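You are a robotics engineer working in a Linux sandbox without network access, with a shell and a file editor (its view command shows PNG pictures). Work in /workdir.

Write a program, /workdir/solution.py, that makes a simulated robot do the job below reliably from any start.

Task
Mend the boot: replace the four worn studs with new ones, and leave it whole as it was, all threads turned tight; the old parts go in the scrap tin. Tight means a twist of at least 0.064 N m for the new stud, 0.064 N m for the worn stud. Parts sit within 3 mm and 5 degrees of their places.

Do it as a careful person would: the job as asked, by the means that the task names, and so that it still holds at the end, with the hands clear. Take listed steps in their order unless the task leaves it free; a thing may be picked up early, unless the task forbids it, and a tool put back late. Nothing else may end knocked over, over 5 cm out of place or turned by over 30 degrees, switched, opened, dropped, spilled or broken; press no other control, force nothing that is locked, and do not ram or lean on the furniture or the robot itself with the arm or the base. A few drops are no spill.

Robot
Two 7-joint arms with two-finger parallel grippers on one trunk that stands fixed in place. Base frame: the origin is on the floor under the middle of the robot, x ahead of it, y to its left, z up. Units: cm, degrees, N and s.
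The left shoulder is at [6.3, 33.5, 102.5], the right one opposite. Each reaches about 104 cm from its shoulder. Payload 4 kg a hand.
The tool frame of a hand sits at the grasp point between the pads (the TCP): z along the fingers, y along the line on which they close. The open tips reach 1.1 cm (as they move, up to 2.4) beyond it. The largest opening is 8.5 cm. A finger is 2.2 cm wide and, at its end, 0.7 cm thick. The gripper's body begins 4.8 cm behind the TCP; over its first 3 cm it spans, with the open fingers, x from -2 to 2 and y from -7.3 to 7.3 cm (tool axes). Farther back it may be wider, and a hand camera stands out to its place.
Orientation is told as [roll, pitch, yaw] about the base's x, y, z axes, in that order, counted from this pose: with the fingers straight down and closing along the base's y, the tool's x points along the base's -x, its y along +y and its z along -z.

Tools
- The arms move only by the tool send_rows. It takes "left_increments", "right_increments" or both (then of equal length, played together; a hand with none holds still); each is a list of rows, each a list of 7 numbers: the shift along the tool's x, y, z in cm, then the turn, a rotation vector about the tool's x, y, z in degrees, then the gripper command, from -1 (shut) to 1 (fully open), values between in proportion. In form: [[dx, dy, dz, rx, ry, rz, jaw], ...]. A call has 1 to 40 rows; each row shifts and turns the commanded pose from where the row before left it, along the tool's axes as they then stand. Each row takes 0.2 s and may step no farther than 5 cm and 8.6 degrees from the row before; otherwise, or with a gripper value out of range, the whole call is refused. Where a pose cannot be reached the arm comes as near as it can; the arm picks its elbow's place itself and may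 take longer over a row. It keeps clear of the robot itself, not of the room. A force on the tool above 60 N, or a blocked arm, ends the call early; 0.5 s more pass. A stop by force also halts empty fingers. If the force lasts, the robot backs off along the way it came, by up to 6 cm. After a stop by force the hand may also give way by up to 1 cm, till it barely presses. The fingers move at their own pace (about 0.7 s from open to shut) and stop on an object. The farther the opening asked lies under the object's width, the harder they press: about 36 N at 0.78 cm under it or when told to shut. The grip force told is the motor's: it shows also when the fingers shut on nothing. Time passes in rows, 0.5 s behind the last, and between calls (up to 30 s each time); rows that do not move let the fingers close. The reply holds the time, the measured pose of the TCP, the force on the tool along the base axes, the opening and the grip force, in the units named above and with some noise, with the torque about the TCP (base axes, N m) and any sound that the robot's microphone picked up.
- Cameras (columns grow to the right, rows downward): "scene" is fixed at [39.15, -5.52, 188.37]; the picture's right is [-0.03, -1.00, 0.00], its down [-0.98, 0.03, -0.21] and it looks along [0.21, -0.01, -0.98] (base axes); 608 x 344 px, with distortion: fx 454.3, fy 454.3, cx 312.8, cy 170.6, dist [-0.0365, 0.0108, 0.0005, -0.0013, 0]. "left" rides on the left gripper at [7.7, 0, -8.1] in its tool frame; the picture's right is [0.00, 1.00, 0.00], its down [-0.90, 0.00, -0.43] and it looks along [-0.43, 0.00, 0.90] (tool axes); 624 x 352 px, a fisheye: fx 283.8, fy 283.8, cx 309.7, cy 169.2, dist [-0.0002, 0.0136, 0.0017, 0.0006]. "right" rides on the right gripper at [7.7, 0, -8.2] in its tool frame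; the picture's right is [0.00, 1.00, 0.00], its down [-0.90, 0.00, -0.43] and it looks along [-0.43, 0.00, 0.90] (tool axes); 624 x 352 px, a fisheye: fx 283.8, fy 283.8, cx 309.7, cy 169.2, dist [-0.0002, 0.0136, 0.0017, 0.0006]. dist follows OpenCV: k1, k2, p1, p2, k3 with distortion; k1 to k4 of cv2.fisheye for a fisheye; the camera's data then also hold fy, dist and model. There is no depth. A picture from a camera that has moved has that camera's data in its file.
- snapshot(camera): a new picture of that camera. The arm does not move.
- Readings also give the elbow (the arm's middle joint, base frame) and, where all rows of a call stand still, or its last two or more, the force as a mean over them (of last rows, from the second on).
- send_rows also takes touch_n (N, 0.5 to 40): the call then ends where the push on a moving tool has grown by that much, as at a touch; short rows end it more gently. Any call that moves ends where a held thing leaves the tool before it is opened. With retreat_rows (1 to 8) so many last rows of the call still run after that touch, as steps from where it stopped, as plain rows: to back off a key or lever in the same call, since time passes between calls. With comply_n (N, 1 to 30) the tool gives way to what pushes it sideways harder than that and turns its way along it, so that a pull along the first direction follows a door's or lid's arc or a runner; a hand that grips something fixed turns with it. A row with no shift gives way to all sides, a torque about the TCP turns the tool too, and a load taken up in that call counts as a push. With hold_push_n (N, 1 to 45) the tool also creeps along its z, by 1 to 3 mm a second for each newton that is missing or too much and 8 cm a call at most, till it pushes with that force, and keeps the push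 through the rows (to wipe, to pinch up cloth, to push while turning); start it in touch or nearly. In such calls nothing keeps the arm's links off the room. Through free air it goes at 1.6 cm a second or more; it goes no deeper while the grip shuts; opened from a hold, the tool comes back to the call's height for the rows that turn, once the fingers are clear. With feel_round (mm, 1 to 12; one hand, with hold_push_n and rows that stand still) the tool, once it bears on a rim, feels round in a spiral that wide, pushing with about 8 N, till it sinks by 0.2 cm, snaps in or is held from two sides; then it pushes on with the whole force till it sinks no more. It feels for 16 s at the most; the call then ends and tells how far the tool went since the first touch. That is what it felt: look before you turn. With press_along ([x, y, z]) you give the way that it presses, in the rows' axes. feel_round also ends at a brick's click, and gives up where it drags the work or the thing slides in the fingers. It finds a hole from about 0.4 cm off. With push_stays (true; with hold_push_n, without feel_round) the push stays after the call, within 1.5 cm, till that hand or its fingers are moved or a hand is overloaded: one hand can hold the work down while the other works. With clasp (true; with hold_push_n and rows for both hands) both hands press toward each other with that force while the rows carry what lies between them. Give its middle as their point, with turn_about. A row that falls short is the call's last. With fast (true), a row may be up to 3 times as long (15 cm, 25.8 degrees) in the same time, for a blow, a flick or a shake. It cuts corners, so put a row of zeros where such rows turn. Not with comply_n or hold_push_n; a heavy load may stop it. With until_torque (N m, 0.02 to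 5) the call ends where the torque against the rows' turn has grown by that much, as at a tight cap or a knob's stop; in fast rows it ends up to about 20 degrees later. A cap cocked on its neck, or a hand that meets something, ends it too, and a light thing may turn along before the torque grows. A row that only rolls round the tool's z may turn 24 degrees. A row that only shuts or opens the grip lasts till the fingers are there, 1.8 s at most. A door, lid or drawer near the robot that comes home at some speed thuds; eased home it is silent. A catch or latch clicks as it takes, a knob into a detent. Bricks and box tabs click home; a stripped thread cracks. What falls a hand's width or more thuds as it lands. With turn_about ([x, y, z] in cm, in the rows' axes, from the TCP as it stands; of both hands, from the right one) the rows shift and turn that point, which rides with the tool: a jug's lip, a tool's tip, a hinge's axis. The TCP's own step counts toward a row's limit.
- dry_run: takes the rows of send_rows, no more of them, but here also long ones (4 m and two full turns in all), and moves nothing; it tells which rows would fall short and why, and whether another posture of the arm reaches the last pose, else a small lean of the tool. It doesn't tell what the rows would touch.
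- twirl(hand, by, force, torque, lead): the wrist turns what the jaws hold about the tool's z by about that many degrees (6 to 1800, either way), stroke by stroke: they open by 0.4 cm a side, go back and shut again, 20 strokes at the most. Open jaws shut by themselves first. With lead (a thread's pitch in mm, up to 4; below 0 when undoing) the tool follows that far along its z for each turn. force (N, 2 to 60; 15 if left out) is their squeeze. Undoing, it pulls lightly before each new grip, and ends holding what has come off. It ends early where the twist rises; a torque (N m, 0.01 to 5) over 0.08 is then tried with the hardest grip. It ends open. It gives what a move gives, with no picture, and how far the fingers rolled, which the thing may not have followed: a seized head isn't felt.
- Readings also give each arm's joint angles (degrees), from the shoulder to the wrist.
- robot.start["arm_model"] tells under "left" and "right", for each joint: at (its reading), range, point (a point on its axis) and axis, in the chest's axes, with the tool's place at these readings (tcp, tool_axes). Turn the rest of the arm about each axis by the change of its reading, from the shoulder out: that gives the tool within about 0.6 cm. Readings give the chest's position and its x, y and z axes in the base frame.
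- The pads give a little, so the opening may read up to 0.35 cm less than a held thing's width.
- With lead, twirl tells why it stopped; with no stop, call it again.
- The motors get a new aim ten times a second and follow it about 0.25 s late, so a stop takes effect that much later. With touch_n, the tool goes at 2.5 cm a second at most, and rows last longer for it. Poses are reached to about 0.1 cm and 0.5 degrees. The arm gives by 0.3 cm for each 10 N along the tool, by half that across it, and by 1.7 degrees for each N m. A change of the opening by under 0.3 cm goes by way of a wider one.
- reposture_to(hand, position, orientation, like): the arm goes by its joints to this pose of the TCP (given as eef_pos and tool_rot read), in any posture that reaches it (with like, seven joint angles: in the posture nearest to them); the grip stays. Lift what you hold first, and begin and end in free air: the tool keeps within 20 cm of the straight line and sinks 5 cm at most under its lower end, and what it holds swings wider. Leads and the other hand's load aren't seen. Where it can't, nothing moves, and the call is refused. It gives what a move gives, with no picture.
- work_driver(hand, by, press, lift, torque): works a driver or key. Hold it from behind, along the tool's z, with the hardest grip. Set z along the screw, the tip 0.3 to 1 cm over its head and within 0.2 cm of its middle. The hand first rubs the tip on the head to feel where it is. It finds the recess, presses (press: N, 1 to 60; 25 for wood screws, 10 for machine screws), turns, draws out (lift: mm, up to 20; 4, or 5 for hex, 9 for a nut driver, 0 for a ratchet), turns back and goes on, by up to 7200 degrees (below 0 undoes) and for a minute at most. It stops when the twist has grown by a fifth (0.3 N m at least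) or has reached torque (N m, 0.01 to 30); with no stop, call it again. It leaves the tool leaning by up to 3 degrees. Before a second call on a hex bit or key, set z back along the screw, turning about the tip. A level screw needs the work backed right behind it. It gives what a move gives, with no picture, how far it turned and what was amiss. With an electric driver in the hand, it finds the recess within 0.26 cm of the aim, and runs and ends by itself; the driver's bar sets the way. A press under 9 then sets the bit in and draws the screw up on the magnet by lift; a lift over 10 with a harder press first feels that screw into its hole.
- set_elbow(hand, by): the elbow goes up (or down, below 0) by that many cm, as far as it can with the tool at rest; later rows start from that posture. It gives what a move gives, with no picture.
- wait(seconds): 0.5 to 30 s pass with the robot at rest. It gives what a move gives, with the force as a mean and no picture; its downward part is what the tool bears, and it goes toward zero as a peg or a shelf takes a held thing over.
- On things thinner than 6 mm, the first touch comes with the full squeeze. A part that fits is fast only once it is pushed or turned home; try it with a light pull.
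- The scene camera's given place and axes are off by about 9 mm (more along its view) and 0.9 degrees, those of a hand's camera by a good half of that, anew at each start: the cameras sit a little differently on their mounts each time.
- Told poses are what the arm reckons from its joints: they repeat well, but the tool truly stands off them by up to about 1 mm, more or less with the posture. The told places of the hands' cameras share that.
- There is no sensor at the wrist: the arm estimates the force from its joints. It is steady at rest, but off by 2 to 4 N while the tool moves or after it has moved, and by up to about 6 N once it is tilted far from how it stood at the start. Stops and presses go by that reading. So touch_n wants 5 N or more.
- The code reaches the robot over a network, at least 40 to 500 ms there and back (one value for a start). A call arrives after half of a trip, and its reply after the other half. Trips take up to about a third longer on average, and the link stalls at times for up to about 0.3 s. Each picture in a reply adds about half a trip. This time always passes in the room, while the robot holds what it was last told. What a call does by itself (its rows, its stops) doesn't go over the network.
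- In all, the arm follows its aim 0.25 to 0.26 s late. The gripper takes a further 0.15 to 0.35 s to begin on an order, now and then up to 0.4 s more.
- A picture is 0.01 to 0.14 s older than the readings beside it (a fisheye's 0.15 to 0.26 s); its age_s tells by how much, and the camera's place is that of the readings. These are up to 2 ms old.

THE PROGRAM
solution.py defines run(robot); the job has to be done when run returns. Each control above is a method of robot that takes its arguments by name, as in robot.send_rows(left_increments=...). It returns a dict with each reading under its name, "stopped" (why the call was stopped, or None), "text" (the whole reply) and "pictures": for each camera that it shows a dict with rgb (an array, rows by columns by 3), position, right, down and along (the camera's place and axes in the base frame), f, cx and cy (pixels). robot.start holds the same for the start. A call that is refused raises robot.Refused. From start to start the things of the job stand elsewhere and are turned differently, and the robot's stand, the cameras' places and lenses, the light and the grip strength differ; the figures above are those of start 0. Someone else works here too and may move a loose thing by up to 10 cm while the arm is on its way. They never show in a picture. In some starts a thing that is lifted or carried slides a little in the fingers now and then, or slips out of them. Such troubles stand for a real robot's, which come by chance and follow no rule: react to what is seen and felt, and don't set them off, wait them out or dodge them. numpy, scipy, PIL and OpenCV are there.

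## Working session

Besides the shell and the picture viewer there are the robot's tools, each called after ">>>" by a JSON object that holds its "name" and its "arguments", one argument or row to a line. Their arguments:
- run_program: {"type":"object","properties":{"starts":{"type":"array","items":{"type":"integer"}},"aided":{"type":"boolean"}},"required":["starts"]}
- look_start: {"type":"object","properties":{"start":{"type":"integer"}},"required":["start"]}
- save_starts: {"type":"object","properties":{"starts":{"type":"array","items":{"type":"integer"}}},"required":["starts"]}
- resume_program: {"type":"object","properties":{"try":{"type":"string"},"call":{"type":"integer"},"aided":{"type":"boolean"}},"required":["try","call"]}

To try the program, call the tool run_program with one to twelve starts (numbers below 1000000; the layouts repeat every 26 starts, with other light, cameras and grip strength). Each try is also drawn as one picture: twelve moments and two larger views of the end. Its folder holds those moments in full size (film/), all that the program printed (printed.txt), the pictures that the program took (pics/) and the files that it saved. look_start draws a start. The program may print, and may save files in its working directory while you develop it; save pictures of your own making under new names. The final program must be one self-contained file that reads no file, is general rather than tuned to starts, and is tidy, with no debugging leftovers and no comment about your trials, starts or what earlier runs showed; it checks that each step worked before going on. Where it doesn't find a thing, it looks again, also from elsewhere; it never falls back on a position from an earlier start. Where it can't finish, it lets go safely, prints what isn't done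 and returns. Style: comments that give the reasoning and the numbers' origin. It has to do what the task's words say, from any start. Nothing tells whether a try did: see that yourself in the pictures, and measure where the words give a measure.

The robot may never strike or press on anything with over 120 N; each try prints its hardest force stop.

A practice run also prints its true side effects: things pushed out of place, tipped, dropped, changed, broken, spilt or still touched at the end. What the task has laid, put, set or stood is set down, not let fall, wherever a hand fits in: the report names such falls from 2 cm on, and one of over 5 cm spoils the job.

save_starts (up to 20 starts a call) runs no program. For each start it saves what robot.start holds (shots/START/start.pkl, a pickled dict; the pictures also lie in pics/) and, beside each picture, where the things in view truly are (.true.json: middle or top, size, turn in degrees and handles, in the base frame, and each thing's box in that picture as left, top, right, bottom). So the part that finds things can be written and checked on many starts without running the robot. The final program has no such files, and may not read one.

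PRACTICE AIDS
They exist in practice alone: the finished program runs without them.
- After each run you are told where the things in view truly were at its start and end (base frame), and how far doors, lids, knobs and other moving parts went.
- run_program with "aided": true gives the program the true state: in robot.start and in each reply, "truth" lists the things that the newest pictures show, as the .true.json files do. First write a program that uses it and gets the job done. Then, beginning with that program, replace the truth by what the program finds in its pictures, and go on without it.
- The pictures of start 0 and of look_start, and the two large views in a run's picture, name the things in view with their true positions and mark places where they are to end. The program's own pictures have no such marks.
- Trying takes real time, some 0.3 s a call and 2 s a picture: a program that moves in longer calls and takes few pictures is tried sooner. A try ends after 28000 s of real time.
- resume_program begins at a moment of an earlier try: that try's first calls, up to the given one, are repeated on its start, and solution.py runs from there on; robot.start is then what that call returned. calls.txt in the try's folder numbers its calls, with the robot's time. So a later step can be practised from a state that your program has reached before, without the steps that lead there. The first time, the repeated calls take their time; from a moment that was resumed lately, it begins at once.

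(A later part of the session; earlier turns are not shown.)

```bash
cd /workdir; cat dev/p6_plan.py; sed -n 1,200p dev/p7_job.py
```

```text
# ---------------------------------------------------------------- planning

LEAN = 39           # leaned farther, the pads' corners meet the bench before they are well round a collar
DEPTH = 0.3         # the tips go this far past the collar's middle and so cover nearly all of it
LEAD = 0.08 / 360   # the thread's pitch is 0.8 mm: cm for each degree
THREAD = 2070       # degrees from the thread's start to its seat


class Strokes:
    """Turning a stud about its upright axis, from -1 to 1 of half a stroke; that way undoes it.

    A seat at the end of the arm's reach is worked with the wrist leaned toward the shoulder and
    swung round the stud like a crank. The pads lean in their own plane, so they still lie flat on it.
    """

    def __init__(self, arm, seat, lean, half):
        self.arm, self.yaw, self.lean, self.half, self.whole = arm, arm.facing(seat), lean, half, 2 * half
        # How much lower than its middle a leaned pad is at the rim of the boss.
        self.corner = PAD / 2 * np.sin(np.radians(lean))

    def pose(self, middle, share):
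        axes = tool_axes(self.yaw + share * self.half, self.lean)
        return middle + DEPTH * axes[:, 2], axes

    def sweep(self, middle, start, end, rise=0.0):
        # A row may turn 24 degrees if it only rolls, else 8.6.
        count = int(np.ceil(abs(end - start) * self.half / (8.4 if self.lean else 23.0)))
        poses = [self.pose(middle + t * rise * UP, start + t * (end - start)) for t in np.linspace(0, 1, count + 1)]
        stopped = self.arm.send(self.arm.line(*poses[0]) + poses[1:], rest=1)
        if stopped or abs(wrap(yaw_of(self.arm.axes) - self.yaw - end * self.half)) > 15:
            self.arm.take_aim()
            raise Trouble(f"the wrist did not get round ({stopped or 'out of reach'})")


def strokes_at(arm, seat):
    """The least leaned strokes with which that arm can work this seat, or None."""
    # Beyond 120 degrees either way the last joint nears its stop and the tool wanders.
    for lean, half in ((0, 120), (6, 70), (9, 65), (12, 55)):
        strokes = Strokes(arm, seat, lean, half)
        if all(arm.reaches(*strokes.pose(seat + COLLAR * UP, share)) for share in (-1, 0, 1)):
            return strokes
    return None


def way_through(arm, bench, poses):
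    """A way in steps of 1.5 cm through these poses, the first of which is at travelling height."""
    tip, axes = poses[0]
    # The hand travels upright, and well in front of the leaflet's top.
    top = tip - bench.axes[:, 1] * max(0, bench.uv(tip)[1] - 9)
    start = top, arm.leaned_to_reach(top, tool_axes(yaw_of(axes)))
    return [start] + arm.through(poses, 1.5, start)


def plain_ways(arm, bench, tip, axes):
    """Ways from travelling height to that pose: straight down, along the fingers, or in from the side."""
    rise = bench.origin[2] + TRAVEL - tip[2]
    aside = 8 * unit(flat(tip - bench.at(np.clip(bench.uv(tip)[0], -16, 6), 0)))
    for shifts in ([rise * UP], [rise * axes[:, 2] / axes[2, 2]], [rise * UP + aside, 3 * UP + aside, 3 * UP]):
        yield way_through(arm, bench, [(tip + shift, axes) for shift in (*shifts, 0)])


def winding_way(arm, bench, room, tip, axes):
    """A way into a tight corner, found from its end upward: each step is the one that leaves most room."""
    def roomiest(steps):
        steps = [(at, arm.leaned_to_reach(at, turned)) for at, turned in steps]
        return max(steps, key=lambda pose: np.round(min(room([pose]), 1.0), 2))

    poses = [(tip, axes)]
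    while tip[2] < bench.origin[2] + TRAVEL - 0.5:
        # Round the stud the fingers can only move in the plane of the pads.
        low = len(poses) < 4
        shifts = [k * flat(axes[:, 0]) for k in (0, -0.5, 0.5, -1, 1)] if low else [0 * UP, *RING[::4]]
        turns = [np.eye(3)] + [turn(axis, 3) for axis in (*RING[::9], UP, -UP) if not low]
        tip = roomiest((tip + 0.8 * UP + shift, axes) for shift in shifts)[0]
        tip, axes = roomiest((tip, spin @ axes) for spin in turns)
        poses.append((tip, axes))
    return way_through(arm, bench, poses[::-1])


def best_way(arm, bench, solids, options, least_gap=-0.25, opening=LOOSE):
    """Of options (cost, poses, note), the one that is best with its clearance counted in: (way, note), or None.

    The way leads to the option's first pose; any others are poses that the hand will need there next.
    An option is only looked into further while, by all that is known of it so far, it is the best one.
    """
    def room(poses):
        return clearance(poses, solids, opening) if all(arm.reaches(*pose) for pose in poses) else -np.inf

    order, windings = itertools.count(), 12
    queue = sorted((cost, next(order), "pose", np.inf, (cost, poses, note)) for cost, poses, note in options)
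    while queue:
        _, _, stage, there, (cost, poses, note) = heapq.heappop(queue)
        if stage == "done":
            return poses, note
        found = []
        if stage == "pose":
            gap = room(poses)
            if gap >= least_gap:
                found.append((0.0, "plain", min(gap, forearm_clearance(arm, *poses[0], solids)), poses))
        elif stage == "plain":
            found.append((1.0, "winding", there, poses))
            for way in plain_ways(arm, bench, *poses[0]):
                gap = min(there, room(way))
                # A way that is about as wide as its end is taken at once.
                found.append((-0.1, "done", gap, way))
                if gap > there - 0.1:
                    break
        elif windings:
            windings -= 1
            way = winding_way(arm, bench, room, *poses[0])
            found.append((0.9, "done", min(there, room(way)), way))
        for extra, stage, gap, poses in found:
            if gap >= least_gap:
                heapq.heappush(queue, (cost + extra + tightness(gap), next(order), stage, gap, (cost, poses, note)))
    return None


def tightness(gap):
    """The cost of a narrow gap. The solids hold a margin of about 0.3 cm, so one just under 0 is a last resort."""
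    return max(0.0, 1.0 - gap) + 20 * max(0.0, 0.15 - gap)


@dataclasses.dataclass
class Hold:
    """How a stud is held."""

    tilt: float                 # against the fingers
    rest: float = UPRIGHT       # the tilt at which it can be set down again
    sideways: float = 0.0       # the hand's lean across the pads
    aside: float = 0.0          # how far the pads' middle is beside the stud's
    depth: float = DEPTH        # and their tips past it
    opening: float = LOOSE      # at which the fingers are free of it
    ready: bool = False         # whether it can go straight on to the boot or the tin

    def pose(self, middle, yaw, tilt):
        """The hand's pose that has the stud at that place and tilt."""
        axes = tool_axes(yaw, tilt - self.tilt, self.sideways)
        return middle + axes @ [self.aside, 0, self.depth], axes

    def deepest(self, tilt):
        """How far the tips can pass the middle of a stud at that tilt before a pad is 0.7 mm from the bench."""
        lean, sideways = np.radians([tilt - self.tilt, self.sideways])
        x, y, z = np.sin(lean), np.cos(lean) * np.sin(sideways), np.cos(lean) * np.cos(sideways)
        corner = PAD * abs(x) + (self.opening / 2 + FINGER) * abs(y)
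        return (rest_height(abs(tilt)) + self.aside * x - corner - 0.07) / z


def grasps(arm, stud, wanted, leans, skews=(0,), sideways_leans=(0,), asides=(0,), opening=LOOSE):
    """The options for taking a stud; to go straight on to the boot it must stand and be held at a wanted lean.

    A stud that lies is stood up in steps: taken with the hand leaned one way, set down with it leaned
    the other. One that can only be taken askew, or leaned very far, is first moved as it is.
    """
    if stud.tilt in (UPRIGHT, HEADSTAND):
        turns = [(arm.facing(stud.middle, roll), stud.tilt, 0, abs(roll) / 300) for roll in range(-150, 151, 10)]
    else:
        turns = [(stud.toward + flip + skew, sign * stud.tilt, skew, 0)
                 for flip, sign in ((0, 1), (180, -1)) for skew in skews]
    for lean, sideways, aside, (yaw, tilt, skew, cost) in itertools.product(leans, sideways_leans, asides, turns):
        squarely = not (skew or sideways or aside)
        rests = [sign * rest for rest in (UPRIGHT, SLANTED, LYING) for sign in (1, -1)
                 if squarely and rest < abs(tilt) and abs(sign * rest - tilt + lean) <= LEAN]
        hold = Hold(tilt - lean, (rests + [tilt])[0], sideways, aside, opening=opening)
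        if stud.worn:
            hold.ready, hold.depth = bool(wanted), min(0.8, hold.deepest(tilt))
            cost += (abs(lean) + abs(sideways)) / 20 + abs(aside)
        elif tilt == UPRIGHT and lean in wanted and squarely:
            hold.ready = True
        else:
            hold.depth = min(0.45, hold.deepest(tilt), hold.deepest(hold.rest))
            cost += 3 + abs(hold.rest) / 20 + max(abs(lean), abs(hold.rest - hold.tilt)) / 20
            # Pads hold best flat on the collar, and next best on the two ends.
            cost += min(abs(skew), 110 - abs(skew)) / 25 + abs(sideways) / 8 + abs(aside)
        if hold.depth > 0.08:
            # The middle of its length is 0.25 cm from the collar's.
            middle = stud.middle + 0.25 * abs(np.sin(np.radians(skew))) * heading(stud.toward)
            yield cost, [hold.pose(middle, yaw, tilt)], hold


def plan_pick(arm, bench, stud, wanted):
    """How to take this stud: (way, hold), or None. Squarely if there is room, else a little askew, else anyhow."""
    solids = bench.obstacles(but=stud)
    # Beyond -42 degrees the camera comes down on the bench, beyond 54 the gripper's body. The sole is not as flat.
    leans = range(-12, 13, 3) if bench.on_boot(stud.middle) else range(-42, 55, 3)
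    askew = grasps(arm, stud, wanted, leans, (0, -12, 12, -25, 25), range(-16, 17, 4))
    opening = WIDE if stud.tilt in (SLANTED, LYING) else LOOSE
    anyhow = grasps(arm, stud, wanted, leans[::2], range(-90, 90, 15), range(-16, 17, 8), (0, -0.6, 0.6), opening)
    return (best_way(arm, bench, solids, grasps(arm, stud, wanted, leans), least_gap=0.2)
            or best_way(arm, bench, solids, askew, least_gap=0.0 if opening == WIDE else -0.25)
            or best_way(arm, bench, solids, anyhow, opening=opening))


def plan_rest(arm, taker, bench, hold, place):
    """Where on the open bench this arm can set down a stud from that place so that the taker gets at it well.

    Returns (way, the stud as it will rest), or None.
    """
    solids, options = bench.obstacles(), []
    spots = np.array([bench.at(u, v) for u in range(-21, 45, 3) for v in range(-12, 10, 3)])
    room = np.min([solid.gap(spots + UP) for solid in solids], axis=0)
    for (spot, free), roll in itertools.product(zip(spots, room), (-110, -80, -40, 0, 40, 80, 110)):
        far = np.linalg.norm(flat(spot - taker.shoulder))
        # A stud that topples rolls round in a circle of some 3 cm. Across the taker's arm, leaning takes no reach.
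        if free > 3 and 30 < far < taker.reach - 4:
            yaw = arm.facing(spot, roll)
            stud = Stud(spot, arm.seats[0, 2] - JACK, yaw + 180 * (hold.rest < 0), abs(hold.rest))
            poses = [hold.pose(stud.middle, yaw, hold.rest)]
            if arm is taker:
                # It will be taken again at the lean that stands it up farthest.
                axes = tool_axes(yaw, np.clip(hold.rest, 3 - LEAN, LEAN - 3))
                poses.append((stud.middle + 0.2 * axes[:, 2], axes))
            cost = np.linalg.norm(flat(spot - place)) / 40 + max(0, 7 - free) / 2 + abs(bench.uv(spot)[1] + 3) / 15
            options.append((cost + max(0, far - taker.reach + 10) / 3 + 0.5 * (abs(roll) < 80), poses, stud))
    return best_way(arm, bench, solids, options, opening=hold.opening)


def plan_scrap(arm, bench, taken):
    """A way to the tin's floor, away from the patches of it that are already taken: (way, that place), or None."""
    options = []
    for x, y in itertools.product((-2.5, 0, 2.5), repeat=2):
        spot = bench.tin.middle + bench.tin.axes @ [x, y, TIN_FLOOR]
        crowded = max([0.0] + [2.5 - np.linalg.norm(spot[:2] - cells, axis=1).min() for cells in taken])
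        for roll, lean in itertools.product((0, -25, 25, -50, 50, -90, 90), range(0, LEAN, 6)):
            # The stem ends 0.8 cm beyond the tips; it is let go 0.5 cm over the floor.
            pose = spot + 1.3 * UP, tool_axes(arm.facing(spot, roll), lean)
            options.append((2 * crowded + lean / 12 + abs(roll) / 100, [pose], spot))
    return best_way(arm, bench, bench.obstacles(), options)


# ---------------------------------------------------------------- the job

# Poses round the worn studs that pin a camera's mount down: roll, lean, and cm outward, across and up.
CALIBRATION = [(110, 0, -4, 3, 7), (60, 20, -3, 0, 5), (0, 0, -4, -3, 4),
               (0, 25, -3, 0, 4), (-60, 0, -5, 0, 8), (-110, -20, -4, 0, 5)]
# Lookouts round the boot from which the whole bench and the sole are seen: u, v and lean.
LOOKOUTS = [(4, -17, 0), (-16, -16, 0), (-28, -2, 10), (-12, 9, 12), (-4, -3, 0), (8, 9, 12), (28, 8, 12), (28, -10, 0)]
# Twice the 0.064 N m that counts as tight, since the wrist only estimates its twist.
TORQUE = 0.13
SEAT_NAMES = ["near middle", "far middle", "near toe", "far toe"]


class Job:

    def __init__(self, robot):
        self.robot = robot
        # A picture that shows nothing of use can upset a fit; like any mishap that calls for another go.
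        self.mishaps = Trouble, robot.Refused, ValueError, IndexError, cv2.error
        self.arms = [Arm(robot, "right"), Arm(robot, "left")]
        self.arm = None         # the arm that is over the bench; the other one is parked
        self.way = []           # the poses by which it came down from travelling height
        self.load = None        # how it holds a loose stud, if it does
        self.bench = None
        self.clutter = []       # blobs that were on the bench from the start
        self.tried = []         # places where a stud has been looked for already
        self.astray = False     # whether a stud has got away
        self.undone = [0] * 4   # degrees by which each worn stud has been turned out
        self.driven = [0] * 4   # and each new one in
        self.scrapped = set()   # the seats whose worn studs are in the tin
        self.attempt = 0        # how often the step in hand has failed
        self.upset = False      # whether the last step broke off

    # -- getting about

    @staticmethod
    def parking(arm):
        """Beside the trunk, out of the other arm's way and well over the bench."""
        place = arm.shoulder + [12, -25 * arm.side, 10]
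        return place, tool_axes(arm.facing(place, 110))

    def park(self):
        """Every plan reckons with the elbow being up. With the arm parked, putting it up hardly moves the hand."""
        arm = self.arm
        self.back_off()
        with contextlib.suppress(Trouble):
            arm.go(*self.parking(arm))
        if arm.twisted() or np.linalg.norm(arm.tip - self.parking(arm)[0]) > 3:
            arm.reposture(*self.parking(arm))

    def use(self, arm):
        if self.arm and (self.arm is not arm or arm.twisted() and not self.load and not self.way):
            self.park()
        self.arm = arm

    def rise(self, height):
        """Back along the way by which the hand came down, till it is so high over its end."""
        higher = [pose for pose in self.way[::-1] if self.arm.tip[2] + 0.3 < pose[0][2] < self.way[-1][0][2] + height]
        if higher:
            self.arm.follow(higher)

    def back_off(self):
        """Up to travelling height: back along the hand's way or, from the boot, straight up."""
        tip, axes = self.arm.aim
        if self.way:
            self.rise(np.inf)
        elif self.bench and tip[2] < self.bench.origin[2] + TRAVEL - 1:
            self.arm.go(flat(tip) + (self.bench.origin[2] + TRAVEL) * UP, axes)
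        self.way = []

    def come_down(self, way, height, opening=None):
        """Along that way till the hand is so high over its end; by a clear short cut if it is low already."""
        arm = self.arm
        upper = [pose for pose in way if pose[0][2] >= way[-1][0][2] + height - 0.01] or way[:1]
        cut = arm.line(*upper[-1], 1.5) if self.way else []
        # A held stud hangs up to 1.5 cm beyond the tips.
        swept = cut + [(tip - 1.5 * UP, axes) for tip, axes in cut if self.load]
        clear = cut and clearance(swept, self.bench.obstacles()) > 0.3 and all(arm.reaches(*pose) for pose in cut)
        if clear or len(cut) == 1:
            upper = upper[-1:]
        else:
            self.back_off()
            arm.go(*way[0], opening)
        self.way = way
        arm.follow(upper, opening, rest=2)

    def creep_down(self, height):
        """On along the way, gently, till the hand is so high over its end."""
        lower = [pose for pose in self.way if self.way[-1][0][2] + height - 0.01 <= pose[0][2] < self.arm.tip[2] - 0.3]
        if lower:
            self.arm.follow(lower, gently=True)

    def look_from(self, tip, axes):
        self.arm.go(tip, axes, rest=2)
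        return self.arm.look()

    def close(self):
        self.arm.grip(FIRM)
        self.check_held()

    def holding(self):
        # A stud reads 1.7 to 1.8 cm between the pads, or up to 2.1 if it is caught aslant.
        return self.arm.opening <= FIRM and self.arm.width > FIRM + 0.25

    def check_held(self):
        if not self.holding():
            raise Trouble("there is no stud between the fingers")

    def let_go(self):
        self.arm.send([], self.load.opening if self.load else LOOSE, rest=2)
        self.load = None

    # -- finding things

    def find_boot(self):
        """The four worn studs' seats, to within a centimetre or two."""
        views = [View(picture) for picture in self.robot.start["pictures"].values()]
        # The arms may start with their elbows anywhere; from here on they have them up.
        for arm in self.arms:
            arm.reposture(*self.parking(arm))
        self.arm = None
        views.append(View(self.robot.snapshot(camera="scene")["pictures"]["scene"]))
        soles = sorted((sole for view in views for sole in soles_in(view, SEAT_LEVEL)), key=lambda sole: sole[0])
        guesses = [place for _, place in soles if place[0] > 33][:3]
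        # If no picture shows it, search where a bench can be: ahead of the robot and to both sides.
        guesses += [55 * heading(a) + SEAT_LEVEL * UP for a in (0, 40, -40)]
        for guess in guesses:
            # The toe, and with it the work, lies to the right of the sole's middle.
            self.use(min(self.arms, key=lambda arm: np.linalg.norm(guess - [0, 10, 0] - arm.shoulder)))
            for roll in (60, -30, 10):
                view = self.look_from(guess + 15 * UP, tool_axes(self.arm.facing(guess, roll)))
                for four in itertools.combinations(seats_in(view, SEAT_LEVEL, WORN), 4):
                    seats, _, miss = boot_axes(four)
                    if miss < 0.6:
                        return seats
                soles = [sole for sole in soles_in(view, SEAT_LEVEL) if sole[1][0] > 33]
                if not soles:
                    break
                guess = min(soles, key=lambda sole: sole[0])[1]
        raise Trouble("no boot with four worn studs was found")

    def calibrate(self, arm, seats):
        """Measure the seats and this arm's camera together: the sockets are only 0.5 cm wide."""
        self.use(arm)
        middle, views = seats.mean(0), []
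        frame = turn(UP, bearing(middle - arm.shoulder))
        mirrored = [(-roll, lean, out, -across, up + 2) for roll, lean, out, across, up in CALIBRATION]
        for poses in (CALIBRATION, mirrored):
            for roll, lean, *offset in poses:
                tip = middle + frame @ offset
                axes = arm.leaned_to_reach(tip, tool_axes(arm.facing(tip, roll), lean))
                if arm.reaches(tip, axes):
                    # The arm may stop short to keep clear of the robot; the other poses will do.
                    with contextlib.suppress(Trouble):
                        views.append(self.look_from(tip, axes))
            if len(views) < 5:
                continue
            mount, fitted, miss = calibrate(views, seats)
            log("cal", arm.hand, len(views), mount, miss, fitted)  #dbg
            if miss < 0.4:
                arm.mount, arm.seats = mount, boot_axes(fitted)[0]
                return

    def survey(self):
        """Look over the bench and the sole; after each mishap from other places."""
        self.back_off()
        bench, views, shift = self.bench, [], (0, 6, -6)[self.attempt % 3]
        lookouts = LOOKOUTS if bench.uv(self.arm.tip)[0] < 15 else LOOKOUTS[::-1]
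        for u, v, lean in lookouts:
            tip, axes = bench.at(u + shift, v, JACK + TRAVEL + 1), tool_axes(bench.yaw - 90, lean)
            if self.arm.reaches(tip, self.arm.leaned_to_reach(tip, axes)):
                with contextlib.suppress(Trouble):
                    views.append(self.look_from(tip, axes))
        if not views:
            raise Trouble("no lookout could be reached")
        bench.survey(views)
        log("survey", len(views), *[f"{b.strength:.1f}{'n' * int(b.new)}{'w' * int(b.worn)}@{bench.uv(b.place)[0]:.0f},{bench.uv(b.place)[1]:.0f}" + "^" * int(b.place[2] > bench.level + 2) for b in sorted(bench.things, key=lambda b: -b.strength) if b.worn or -21 < bench.uv(b.place)[0] < 44 and -16.5 < bench.uv(b.place)[1] < 17][:8], bool(bench.tin), bool(bench.block), bool(bench.leaflet))  #dbg

    def likeliest(self, worn):
        """The place of the blob that is most likely a loose stud of that kind."""
        def near(place, others):
            return sum(np.linalg.norm(place - other) < 1.5 for other in others)

        def odds(blob):
            u, v = self.bench.uv(blob.place)
            raised = blob.place[2] > self.bench.level + BLOB + 0.5
            # The new studs belong round the jack and the block; behind the heel are polish tins and daubers.
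            outside = u < -21 or not -16 < v < (14.5 if u < 0 else 17)
            share = (0.5 if outside else 1) * 0.6 ** near(blob.place, self.tried)
            if (worn or raised or outside) and near(blob.place, self.clutter):
                share *= 0.1
            if raised:
                # Only a stud that got away can be up there, and then it may be in the way.
                share *= 1.5 if self.astray else 0.5
            return share * min(blob.strength, 2.5)

        blobs = [blob for blob in self.bench.things if (blob.worn if worn else blob.new)]
        if not blobs:
            raise Trouble(f"no loose {'worn' if worn else 'new'} stud was found")
```

```bash
cd /workdir; sed -n 200,650p dev/p7_job.py
```

```text
            raise Trouble(f"no loose {'worn' if worn else 'new'} stud was found")
        return max(blobs, key=odds).place

    def strokes_for(self, index, place):
        """The strokes for this seat, by the arm that has to lean least there and at that place."""
        def cost(strokes):
            arm = strokes.arm
            lean = angle_between(arm.leaned_to_reach(place, FINGERS_DOWN)[:, 2], -UP)
            return 2 * strokes.lean + lean + (0 if arm is self.arm else 8)

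        able = [strokes_at(arm, arm.seats[index]) for arm in self.arms if arm.seats is not None]
        if not any(able):
            raise Trouble("neither arm can work this seat")
        return min(filter(None, able), key=cost)

    def over_seat(self, strokes, index, share):
        """Pictures from over a seat, pose after pose. The hand stands back, so the camera looks past its load."""
        self.use(strokes.arm)
        self.back_off()
        home = self.arm.seats[index]
        axes = strokes.pose(home, share)[1]
        for back, side in ((1.5, 0), (3, 3), (3, -3)):
            yield self.look_from(home + (TRAVEL - 0.5) * UP - back * flat(axes[:, 0]) + side * axes[:, 1], axes)

    def find_seat(self, strokes, index, share, profile, raised=0.0, within=1.5):
        """Where the worn stud or the socket of that seat is now, or None: the boot has some play on its jack."""
        home = strokes.arm.seats[index]
        for view in self.over_seat(strokes, index, share):
            for seat in seats_in(view, home[2] + raised, profile):
                if np.linalg.norm(flat(seat - home)) < within:
                    log("seat", index, seat - home, self.robot.boot())  #dbg
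                    return seat - raised * UP
        return None

    # -- loose studs

    def plan_for(self, stud, taker, wanted):
        """How to take a stud: (arm, way, hold). If the arm that needs it cannot, the other one is to pass it on."""
        for arm in sorted(self.arms, key=lambda arm: arm is not taker):
            plan = arm.seats is not None and plan_pick(arm, self.bench, stud, wanted if arm is taker else ())
            if plan:
                return arm, *plan
        raise Trouble("no way to the stud is clear")

    def inspect(self, stud, levels, taker, wanted):
        """Come down over where a stud is thought to be, till its pose is known: (stud, way, hold)."""
        bench, aslant, close, agreed = self.bench, [], [], False
        for _ in range(5):
            arm, way, hold = self.plan_for(stud, taker, wanted)
            if arm is self.arm and agreed:
                return stud, way, hold
            if arm is not self.arm or not close:
                self.use(arm)
                aslant, close = self.look_aslant(way, stud), []
            self.come_down(way, 2.4, LOOSE)
            close = close[-1:] + [arm.look()]
            # Each arm has its own small error in height.
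            measure, error = bench.worn_stud if stud.worn else examine, arm.seats[0, 2] - bench.origin[2]
            fits = [measure(aslant + close, stud.middle, level + error) for level in levels]
            seen = min(fits, key=lambda fit: fit.doubt)
            log("seen", seen.middle, seen.tilt, seen.toward, [round(float(f.doubt), 2) for f in fits], self.robot.near(seen.middle), len(aslant))  #dbg
            if seen.doubt > DOUBT or any(solid.gap(seen.middle) < 0 for solid in bench.fitted()):
                raise Trouble("no loose stud is there")
            stud, agreed = seen, seen.agrees_with(stud)
        raise Trouble("the pictures of the stud do not agree")

    def look_aslant(self, way, stud):
        """Pictures from part of the way down and off to either side: from one side alone, poses look too much alike."""
        self.come_down(way, 6.5, LOOSE)
        arm, solids, others, views = self.arm, self.bench.obstacles(), self.bench.obstacles(but=stud), []
        tip, axes = arm.aim
        for side in (1, -1):
            for back, out in ((6, 9), (7, 5), (3, 4), (0, 5), (4 + side * 3, 0)):
                aside = tip - back * flat(axes[:, 0]) + side * out * flat(axes[:, 1])
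                sight = np.linspace(aside + axes @ CAMERA, stud.middle, 16)[:-2]
                if (arm.reaches(aside, axes) and clearance(arm.line(aside, axes, 1.5), solids) > 0.8
                        and min(solid.gap(sight).min() for solid in others) > 0.2):
                    views.append(self.look_from(aside, axes))
                    arm.go(tip, axes)
                    break
        return views or [self.look_from(tip, axes)]

    def pick(self, way, hold):
        self.come_down(way, 2.4, hold.opening)
        self.creep_down(0.3)
        for pose in way[-2:]:
            self.arm.settle(*pose, gently=True)
        self.close()
        self.load = hold
        self.rise(7.0)
        self.check_held()

    def set_down(self, way):
        arm, (tip, axes) = self.arm, way[-1]
        self.come_down(way, 4.5)
        self.check_held()
        self.creep_down(0.7)
        arm.settle(tip + 0.4 * UP, axes, gently=True)
        # 1 mm past where it should touch: the arm gives by that much for 3 N.
        arm.send([(tip + z * UP, axes) for z in (0.25, 0.1, 0.0, -0.1)], rest=2)
        self.let_go()
        self.rise(7.0)

    def put_aside(self):
        """Set the held stud down on the open bench."""
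        plan = plan_rest(self.arm, self.arm, self.bench, self.load, self.arm.tip)
        if not plan:
            raise Trouble("there is no room to set the stud down")
        self.set_down(plan[0])

    def fetch(self, index=None):
        """Get a loose stud into the hand: a worn one, or a new one in line with the strokes for that seat.

        Returns those strokes.
        """
        bench, worn = self.bench, index is None
        if self.attempt % 4 == 3:
            # Now and then the other arm has a look: it reaches other lookouts.
            self.use(max((arm for arm in self.arms if arm.seats is not None), key=lambda arm: arm is not self.arm))
        self.survey()
        place = self.likeliest(worn)
        self.tried.append(place)
        levels = bench.levels_at(place)
        stud = Stud(place, levels[0], worn=worn)
        strokes = None if worn else self.strokes_for(index, place)
        taker, wanted = (self.arm, (0,)) if worn else (strokes.arm, (strokes.lean,))
        for _ in range(8):
            stud, way, hold = self.inspect(stud, levels, taker, wanted)
            log("pick", self.arm.hand, bench.uv(stud.middle), hold.tilt, hold.sideways, hold.depth, hold.rest, hold.ready, clearance(way, bench.obstacles(stud)))  #dbg
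            bench.forget(stud.middle)
            rest = hold.ready or plan_rest(self.arm, taker, bench, hold, stud.middle)
            if not rest:
                raise Trouble("there is no room to set the stud down")
            self.pick(way, hold)
            if hold.ready:
                return strokes
            self.set_down(rest[0])
            log("rested", bench.uv(rest[1].middle))  #dbg
            stud, levels = rest[1], [bench.level]
            stud.worn = worn
            bench.things.append(Blob(flat(stud.middle) + (bench.level + BLOB) * UP))
        raise Trouble("the stud does not stay standing")

    # -- the worn studs

    def unscrew(self, index):
        """Turn a worn stud out and lift it off; also one that has slipped and fallen back into its socket."""
        bench = self.bench
        strokes = self.strokes_for(index, bench.tin.middle + 2 * UP)
        arm, home = strokes.arm, strokes.arm.seats[index]
        arm.grip(LOOSE)
        was_out = bench.state[index] == "empty"
        seat = self.find_seat(strokes, index, -1, WORN, LEAD * min(self.undone[index], THREAD), 0.7 if was_out else 1.5)
        if seat is None:
            if not was_out and self.find_seat(strokes, index, -1, SOCKET) is None:
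                raise Trouble("the worn stud was not seen in its seat")
            bench.state[index], self.astray = "empty", True
            return

        def grip_at(seat):
            # At first the tips end 0.17 cm over the socket's boss; the stud stands 1.07 cm over it.
            return seat + (0.17 + DEPTH + strokes.corner + LEAD * min(self.undone[index], THREAD)) * UP

        arm.settle(*strokes.pose(grip_at(seat) + 1.5 * UP, -1))
        arm.settle(*strokes.pose(grip_at(seat), -1), gently=True)
        for _ in range(int(1.5 * THREAD / strokes.whole)):
            self.close()
            seat = self.homeward(seat, home)
            strokes.sweep(grip_at(seat), -1, 1, LEAD * strokes.whole)
            self.undone[index] += strokes.whole
            if self.undone[index] >= THREAD + 80 and self.comes_free(seat):
                bench.state[index], self.load = "empty", Hold(-strokes.lean)
                self.back_off()
                log("out", index, self.undone[index], arm.width, self.robot.boot())  #dbg
                return
            arm.grip(LOOSE)
            strokes.sweep(grip_at(seat), 1, -1)
            arm.trim()
        raise Trouble("the worn stud did not come free")

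    @staticmethod
    def homeward(seat, home):
        """A step of at most 1 mm back to where the boot first stood, so that its small shifts do not add up."""
        off = flat(home - seat)
        return seat + unit(off) * min(0.1, np.linalg.norm(off))

    def comes_free(self, seat):
        """Lift the held stud a little. The boot is too light to be felt, but is seen to follow if it hangs on."""
        arm = self.arm
        before = arm.look()
        arm.send([(arm.aim[0] + 0.25 * k * UP, arm.aim[1]) for k in (1, 2)], rest=2)
        self.check_held()
        follows = boot_follows(before, arm.look(), seat)
        log("follows", follows, self.robot.near(seat))  #dbg
        if follows > 0.35:
            arm.send([(arm.aim[0] - 0.25 * k * UP, arm.aim[1]) for k in (1, 2)], rest=1)
        return follows <= 0.35

    def look_at_tin(self):
        """Find the tin afresh, for someone may have moved it. Returns the brown patches in it."""
        bench, arm = self.bench, self.arm
        self.back_off()
        for roll, out in ((0, -3), (50, -5), (-50, 0), (None, 0)):
            if roll is None:
                self.survey()
            tip = bench.tin.middle + (JACK + TRAVEL) * UP + out * unit(flat(bench.tin.middle - arm.shoulder))
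            view = self.look_from(tip, tool_axes(arm.facing(tip, roll or 0), 10))
            tin = bench.square_in([view], is_green, TIN, TIN_RIM)
            if tin:
                bench.tin = tin
                rgb, shown = bench.map_of(view, TIN_FLOOR + 0.8, bench.boot)
                return bench.patches(shown & is_brown(rgb) & (tin.beside(bench.ground) < 0), 0.7)
        raise Trouble("the scrap tin was not found")

    def tin_surrounds(self, spot):
        """Whether the tin is still round that spot. Its floor may glare, so the outline of its green is what counts."""
        rgb, shown = self.bench.map_of(self.arm.look(), TIN_RIM / 2)
        green = self.bench.patches(is_green(rgb) & shown, 3)
        return bool(green) and cv2.pointPolygonTest(cv2.convexHull(np.vstack(green)), spot[:2].tolist(), True) > 1

    def scrap(self, index):
        """Lay the worn stud of that seat, which the hand holds, in the tin."""
        arm, bench = self.arm, self.bench
        for _ in range(4):
            taken = self.look_at_tin()
            self.check_held()
            plan = plan_scrap(arm, bench, taken)
            log("tin", bench.uv(bench.tin.middle), len(taken), plan and angle_between(plan[0][-1][1][:, 2], -UP))  #dbg
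            if not plan:
                continue
            way, spot = plan
            self.come_down(way, TIN_RIM)
            if self.tin_surrounds(spot):
                self.creep_down(0.0)
                self.check_held()
                self.let_go()
                self.scrapped.add(index)
                self.back_off()
                return
        raise Trouble("no way into the scrap tin was found")

    def remove(self, index):
        """Take that worn stud off the boot and see to it that it ends in the tin, even if it slips on the way."""
        if index in self.scrapped:
            return
        self.unscrew(index)
        if not self.load:
            # It may have fallen into the tin. Two that touch there make one patch, over 2.7 cm long.
            if sum(1 + (length_of(cells) > 2.7) for cells in self.look_at_tin()) > len(self.scrapped):
                self.scrapped.add(index)
                return
            self.fetch()
        self.scrap(index)

    # -- the new studs

    def insert(self, index):
        """Fetch a new stud and stand it in that socket. Returns the strokes and the seat, with the stud still held."""
        strokes = self.fetch(index)
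        arm, seat = self.arm, self.find_seat(strokes, index, 1, SOCKET)
        self.check_held()
        self.bench.state[index], self.driven[index] = "loose", 0
        if seat is None:
            raise Trouble("the socket was not seen empty")
        # The stem's foot meets the thread 0.1 cm under the rim; 0.15 cm farther the arm presses with 2 to 4 N.
        middle = seat + (COLLAR - 0.25) * UP
        arm.settle(*strokes.pose(middle + 0.7 * UP, 1))
        arm.send([strokes.pose(middle + z * UP, 1) for z in (0.5, 0.35, 0.2, 0.1, 0.0)], rest=2)
        log("placed", arm.tip - seat, arm.read("contact_force"), self.robot.near(seat), self.robot.boot())  #dbg
        self.load = None
        self.check_held()
        return strokes, seat

    def take_up(self, index):
        """After a mishap: grip the new stud that stands in this seat. Returns (strokes, seat), or None."""
        strokes = self.strokes_for(index, self.bench.seats[index])
        arm, home = strokes.arm, strokes.arm.seats[index]
        arm.grip(LOOSE)
        if self.find_seat(strokes, index, 1, SOCKET) is not None:
            return None
        views = [next(self.over_seat(strokes, index, share)) for share in (1, 0, -1)]
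        stud = examine(views, home, home[2] - 0.2 - LEAD * min(self.driven[index], THREAD))
        log("take_up", stud.middle - home, stud.tilt, stud.doubt, self.robot.near(home))  #dbg
        if stud.tilt != UPRIGHT or stud.doubt > DOUBT or np.linalg.norm(flat(stud.middle - home)) > 0.7:
            return None
        seat = flat(stud.middle) + home[2] * UP
        middle = self.drive_grip(strokes, index, seat)
        arm.go(*strokes.pose(seat + TRAVEL * UP, 1))
        arm.settle(*strokes.pose(middle + 2.3 * UP, 1))
        arm.settle(*strokes.pose(middle, 1), gently=True)
        self.close()
        return strokes, seat

    def drive_grip(self, strokes, index, seat):
        """Where to grip a new stud as it goes in: at its collar, but with the tips 0.25 cm clear of the boss."""
        return seat + max(COLLAR - 0.25 - LEAD * self.driven[index], 0.25 + DEPTH + strokes.corner) * UP

    def drive(self, strokes, index, seat):
        """Turn the held stud nearly home. Own strokes are quick, but do not feel the seat.

        The twirl does, but only with the fingers in line with the stud; so leaned strokes
        go all the way, and their pads slip on the stud once it is seated.
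        """
        arm = self.arm
        far = THREAD + 300 if strokes.lean else THREAD - 160
        while self.driven[index] < far:
            # For the first turns it is pressed down a little, so that the thread catches.
            press = 0.05 if 0 < self.driven[index] < 600 else 0.0
            if self.driven[index] > 600:
                seat = self.homeward(seat, arm.seats[index])
            strokes.sweep(self.drive_grip(strokes, index, seat) - press * UP, 1, -1, -LEAD * strokes.whole)
            self.driven[index] += strokes.whole
            arm.grip(LOOSE)
            more = self.driven[index] < far
            strokes.sweep(self.drive_grip(strokes, index, seat), -1, 1 if more else 0.3)
            arm.trim()
            if more:
                self.close()
        return seat

    def twirl(self, by):
        """Tighten by at most so many degrees. Returns whether the twist rose to TORQUE."""
        arm = self.arm
        arm.call("twirl", hand=arm.hand, by=by, force=15, torque=TORQUE, lead=3600 * LEAD)
        arm.take_aim()
        arm.opening = LOOSE
        log("twirled", by, arm.reading["text"][-110:].split("fingers")[-1].replace("\n", " "), self.robot.near(arm.tip), self.robot.boot())  #dbg
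        return "torque asked for" in arm.reading["text"]

    def tighten(self, strokes, middle):
        """Turn till the twist rises, then a stroke in which the pads slip on the seated stud, then test it again."""
        arm = self.arm
        for _ in range(4):
            rose = strokes.lean or self.twirl(600)
            arm.settle(*strokes.pose(middle, 40 / strokes.half), LOOSE)
            self.close()
            strokes.sweep(middle, 40 / strokes.half, -20 / strokes.half)
            arm.grip(LOOSE)
            if rose and self.twirl(40):
                return
        raise Trouble("the new stud does not get tight")

    def fit(self, index):
        """Put a new stud into that seat and turn it tight."""
        state = self.bench.state
        if state[index] == "worn":
            raise Trouble("the worn stud is still there")
        grasp = state[index] == "loose" and self.take_up(index)
        if state[index] == "loose" and not grasp:
            state[index], self.astray = "empty", True
        strokes, seat = grasp or self.insert(index)
        seat = self.drive(strokes, index, seat)
        self.tighten(strokes, self.drive_grip(strokes, index, seat))
        state[index] = "tight"
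        self.back_off()

    # -- all of it

    def prepare(self):
        seats = self.find_boot()
        # The arm that can work the seats comes last, and so stays over the bench.
        for arm in sorted(self.arms, key=lambda arm: (any(strokes_at(arm, seat) for seat in seats), arm is self.arm)):
            # An arm that is too far from the boot to work it may still have to pass a stud on.
            if np.linalg.norm(flat(seats.mean(0) - arm.shoulder)) < arm.reach + 10:
                self.calibrate(arm, seats)
        ready = [arm for arm in self.arms if arm.seats is not None]
        if not ready:
            raise Trouble("the seats could not be measured from any arm")
        self.use(self.arm if self.arm in ready else ready[0])
        bench = self.bench = Bench(self.arm.seats)
        for arm in sorted(ready, key=lambda arm: arm is not self.arm):
            self.use(arm)
            self.survey()
            self.clutter += [blob.place for blob in bench.things]
            if bench.tin:
                return
        raise Trouble("the scrap tin was not found")

    def recover(self):
        """After a mishap: end with an empty hand at travelling height, and drop nothing on the way."""
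        if not self.arm:
            return
        self.arm.take_aim()
        # Fingers that have lost their stud need a moment to shut.
        self.arm.send([], rest=4)
        if self.load and self.holding():
            self.back_off()
            self.put_aside()
        self.astray |= bool(self.load)
        self.let_go()
        self.back_off()
        self.upset = False

    def persist(self, name, step, *arguments):
        """Try a step, which goes on from where it has got, up to ten times. Returns whether it worked."""
        for attempt in range(10):
            self.attempt = attempt
            try:
                if self.upset:
                    self.recover()
                step(*arguments)
                return True
            except self.mishaps as mishap:
                self.upset = True
                log("TROUBLE", name, repr(mishap)[:150], self.robot.where())  #dbg
                print(f"{name}: {mishap}")
        return False

    def leave(self):
        """Let go safely and park the arm."""
        for _ in range(3):
            try:
                self.recover()
                self.use(None)
                return
            except self.mishaps as mishap:
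                print(f"Clearing away: {mishap}")

    def report(self):
        if not self.bench:
            print("Not done: no stud has been changed.")
            return
        words = {"worn": "still has its worn stud", "empty": "has no stud", "loose": "has a stud that is not tight"}
        faults = [f"the {name} seat {words[state]}"
                  for name, state in zip(SEAT_NAMES, self.bench.state) if state != "tight"]
        if len(self.scrapped) < 4:
            faults.append(f"only {len(self.scrapped)} of the worn studs are in the tin")
        if faults:
            print("Not done: " + "; ".join(faults) + ".")
        else:
            print("Done: four new studs are tight and the four worn ones are in the tin.")


def run(robot):
    robot = Spy(robot)  #dbg
    job = Job(robot)
    try:
        if job.persist("Finding the boot", job.prepare):
            # The low worn studs all go first, which leaves room for the fingers.
            # The leaflet has the middle pair before the toe pair.
            for index, name in enumerate(SEAT_NAMES):
                job.persist(f"Removing the {name} stud", job.remove, index)
            for index, name in enumerate(SEAT_NAMES):
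                job.persist(f"Fitting the {name} stud", job.fit, index)
    finally:
        job.leave()
        job.report()
```

```bash
cd /workdir; cat dev/lib.py; cat dev/t_sur.py | head -40; head -50 runs/018_start122/calls.txt | cut -c1-120; cat dev/dbg.py
```

```text
import pickle,glob,sys,os,time
_src=''.join(open(f).read() for f in sorted(glob.glob('/workdir/dev/p[0-9]_*.py')))
exec(compile(_src,'solution_parts','exec'))
def mount_of(f,h):
    try:
        L=[l for l in open(os.path.dirname(f)+'/log.txt') if l.startswith('cal '+h) or l.startswith('cal [')]
        return np.array(eval('['+L[-1].split('[')[1].split(']')[0]+']'))
    except Exception: return np.zeros(6)
def load(f,mount=None):
    d=pickle.load(open(f,'rb')); (h,p),=d['pictures'].items(); v=View(p); rd=d.get('reading')
    if rd and h!='scene':
        v.correct(mount_of(f,h) if mount is None else mount)
        R=Rotation.from_euler('xyz',rd[h+'_tool_rot'],degrees=True).as_matrix()@FINGERS_DOWN
        v.width=rd[h+'_gripper_width']; v.taken_by(np.array(rd[h+'_eef_pos'])+TIP*R[:,2],R,v.width)
    v.truth=d.get('truth',[]); v.hand=h
    return v
def sheet(ims,cols,out='/workdir/view/a.png'):
    ims=list(ims); ims+=[ims[0]*0]*(-len(ims)%cols)
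    cv2.imwrite(out,np.vstack([np.hstack(ims[i:i+cols]) for i in range(0,len(ims),cols)]))
def bgr(v): return v.rgb[...,::-1].astype(np.uint8).copy()
def show(P,res):
    a=np.zeros((P.size,P.size));b=a.copy(); a[P.used]=P.seen; b[P.used]=P.seen-res
    return cv2.resize(np.hstack([a*a,b*b]).clip(0,255).astype(np.uint8),(220,110),interpolation=cv2.INTER_CUBIC)
np.set_printoptions(precision=3,suppress=True,linewidth=160)
def surveys(d):
    """(seats, list of view files) for each survey in a run's log"""
    out=[];cal={};last=0;hand=None;nums=[]
    for l in open(d+'/log.txt'):
        if l.startswith('cal '): cal[l.split()[1]]=np.array(eval(l[l.index('[['):]))
        if l.startswith('#'): last=int(l[1:].split()[0]); hand={'l':'left','r':'right'}[l.split()[3]]
        if l.startswith('survey'):
            n=int(l.split()[1]); F=[f for f in sorted(glob.glob(d+'/v*.pkl')) if int(f[-8:-4])<=last+1][-n:]
            out.append((cal[hand],F))
    return out
exec(open('/workdir/dev/lib.py').read())
def bench_of(d):
    l=[l for l in open(d+'/log.txt') if l.startswith('frame')][0]
    c=np.array(eval(l[6:l.index(']')+1])); yaw=float(l[l.index(']')+1:].split()[0]); P=np.array(eval(l[l.index('[['):]))
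    return Bench(c+P@turn(UP,yaw).T)
ims=[]
for d in sorted(glob.glob('runs/013_*')):
    F=sorted(glob.glob(d+'/v*.pkl'))[-6:]
    if len(F)<6: continue
    B=bench_of(d); V=[load(f) for f in F]; t=time.time(); B.survey(V); t=time.time()-t
    T={(x['name'],tuple(x['centre'])):x for v in V for x in v.truth if 'centre' in x}
    N=[np.array(p) for n,p in T if n=='new stud' and p[2]<80]
    s=''
    for nm,so in (('scrap tin',B.tin),('stud block',B.block)):
        x=[x for (n,p),x in T.items() if n==nm]
        s+=f" {nm[-3:]} "+(f"{(so.middle-x[0]['centre'])[:2].round(2)} {(bearing(so.axes[:,0])-x[0]['yaw']+45)%90-45:.0f}" if so and x else str(so))
    print(d[-2:],f'{t:.1f}s',len(N),s)
    print('   ',' '.join((f"T{st:.1f}/{w:.2f}/{min(np.linalg.norm((p-n)[:2]) for n in N):.1f}" if min(np.linalg.norm((p-n)[:2]) for n in N)<1.3 else f"F{st:.1f}/{w:.2f}@{B.uv(p)[0]:.0f},{B.uv(p)[1]:.0f}") for st,w,p in B.things[:9]))
    if B.leaflet: L=B.leaflet; print('    leaf',B.uv(L.middle-20*L.axes[:,0]-7*L.axes[:,1]).round(1),round(wrap(bearing(L.axes[:,0])-B.yaw)))
    v=V[3]; rgb,sh=B.map_of(v,1.4,B.furniture()); im=rgb[...,::-1].astype(np.uint8).copy(); im[~sh]=im[~sh]//2+np.array([0,0,70],np.uint8); ims.append(im[::-1,230:])
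if ims: sheet(ims,3)
1 5.7 s reposture_to
2 19.6 s reposture_to
3 19.8 s snapshot
4 22.9 s send_rows
5 23.1 s snapshot
6 25.6 s send_rows
7 25.9 s snapshot
8 28.5 s send_rows
9 28.8 s snapshot
10 31.6 s send_rows
11 31.9 s snapshot
12 33.9 s send_rows
13 34.1 s snapshot
14 37.1 s send_rows
15 37.3 s snapshot
16 40.0 s send_rows
17 40.2 s snapshot
18 44.1 s send_rows
19 44.4 s snapshot
20 46.8 s send_rows
21 47.0 s snapshot
22 49.2 s send_rows
23 49.5 s snapshot
24 51.7 s send_rows
25 51.9 s snapshot
26 54.0 s send_rows
27 54.2 s snapshot
28 56.5 s send_rows
29 56.8 s snapshot
30 59.2 s send_rows
31 59.5 s snapshot
32 61.7 s send_rows
33 61.9 s snapshot
34 66.2 s send_rows
35 67.9 s send_rows
36 68.8 s reposture_to
37 78.5 s reposture_to
38 78.8 s snapshot
39 81.8 s send_rows
40 82.0 s snapshot
41 84.6 s send_rows
42 84.8 s snapshot
43 87.5 s send_rows
44 87.7 s snapshot
45 90.6 s send_rows
46 90.8 s snapshot
47 92.8 s send_rows
48 93.1 s snapshot
49 96.2 s send_rows
50 96.4 s snapshot


# ---- development only
import pickle, builtins, time
_log = open('log.txt', 'w')
def log(*a):
    builtins.print(*[np.round(x, 3).tolist() if isinstance(x, np.ndarray) else (round(float(x), 3) if isinstance(x, (float, np.floating)) else x) for x in a], file=_log); _log.flush()
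class Spy:
    def __init__(s, r):
        s.r = r; s.start = r.start; s.Refused = r.Refused; s.n = 0; s.last = r.start; s.truth = r.start.get('truth', [])
        pickle.dump(dict(r.start), open('start.pkl', 'wb'))
    def __getattr__(s, name):
        def f(**k):
            r = getattr(s.r, name)(**k); s.n += 1
            s.truth = r.get('truth', s.truth)
            if name == 'snapshot':
                d = dict(r); d['reading'] = {a: b for a, b in s.last.items() if a not in ('pictures', 'text', 'truth', 'arm_model')}
                pickle.dump(d, open('v%04d.pkl' % s.n, 'wb'))
            elif 'clock' in r:
                s.last = r
                h = k.get('hand') or ('left' if 'left_increments' in k else 'right')
                rows = k.get(h + '_increments')
                ex = [l[:90] for l in r['text'].split('\n') if not l.startswith(('left_', 'right_', 'chest', 'clock', 'right j', 'left j'))]
                builtins.print(f"#{s.n} {r['clock']} {name[:5]} {h[0]} {len(rows) if rows else ''}", {a: b for a, b in k.items() if a not in ('hand', 'like', 'position', 'orientation') and 'incr' not in a} or '', r[h + '_eef_pos'], r[h + '_tool_rot'], 'F', r[h + '_contact_force'], 'Tz', r[h + '_ft_torque'][2], 'w', r[h + '_gripper_width'], r[h + '_gripper_force'], [int(q) for q in r[h + '_joint angles']], ex or '', file=_log); _log.flush()
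            return r
        return f
    def near(s, p, name='stud', r=3):
        return [(t['name'][:4], t['centre'], t['yaw'], t['tilt']) for t in s.truth if name in t['name'][-4:] and np.linalg.norm(np.array(t['centre']) - p) < r]
    def where(s):
        import traceback, sys
        return '<'.join(f.name for f in traceback.extract_tb(sys.exc_info()[2])[::-1][:5]), s.last['clock'], s.n
    def boot(s):
        return [(t['centre'], t['yaw'], t['tilt']) for t in s.truth if t['name'] == 'rugby boot']
```

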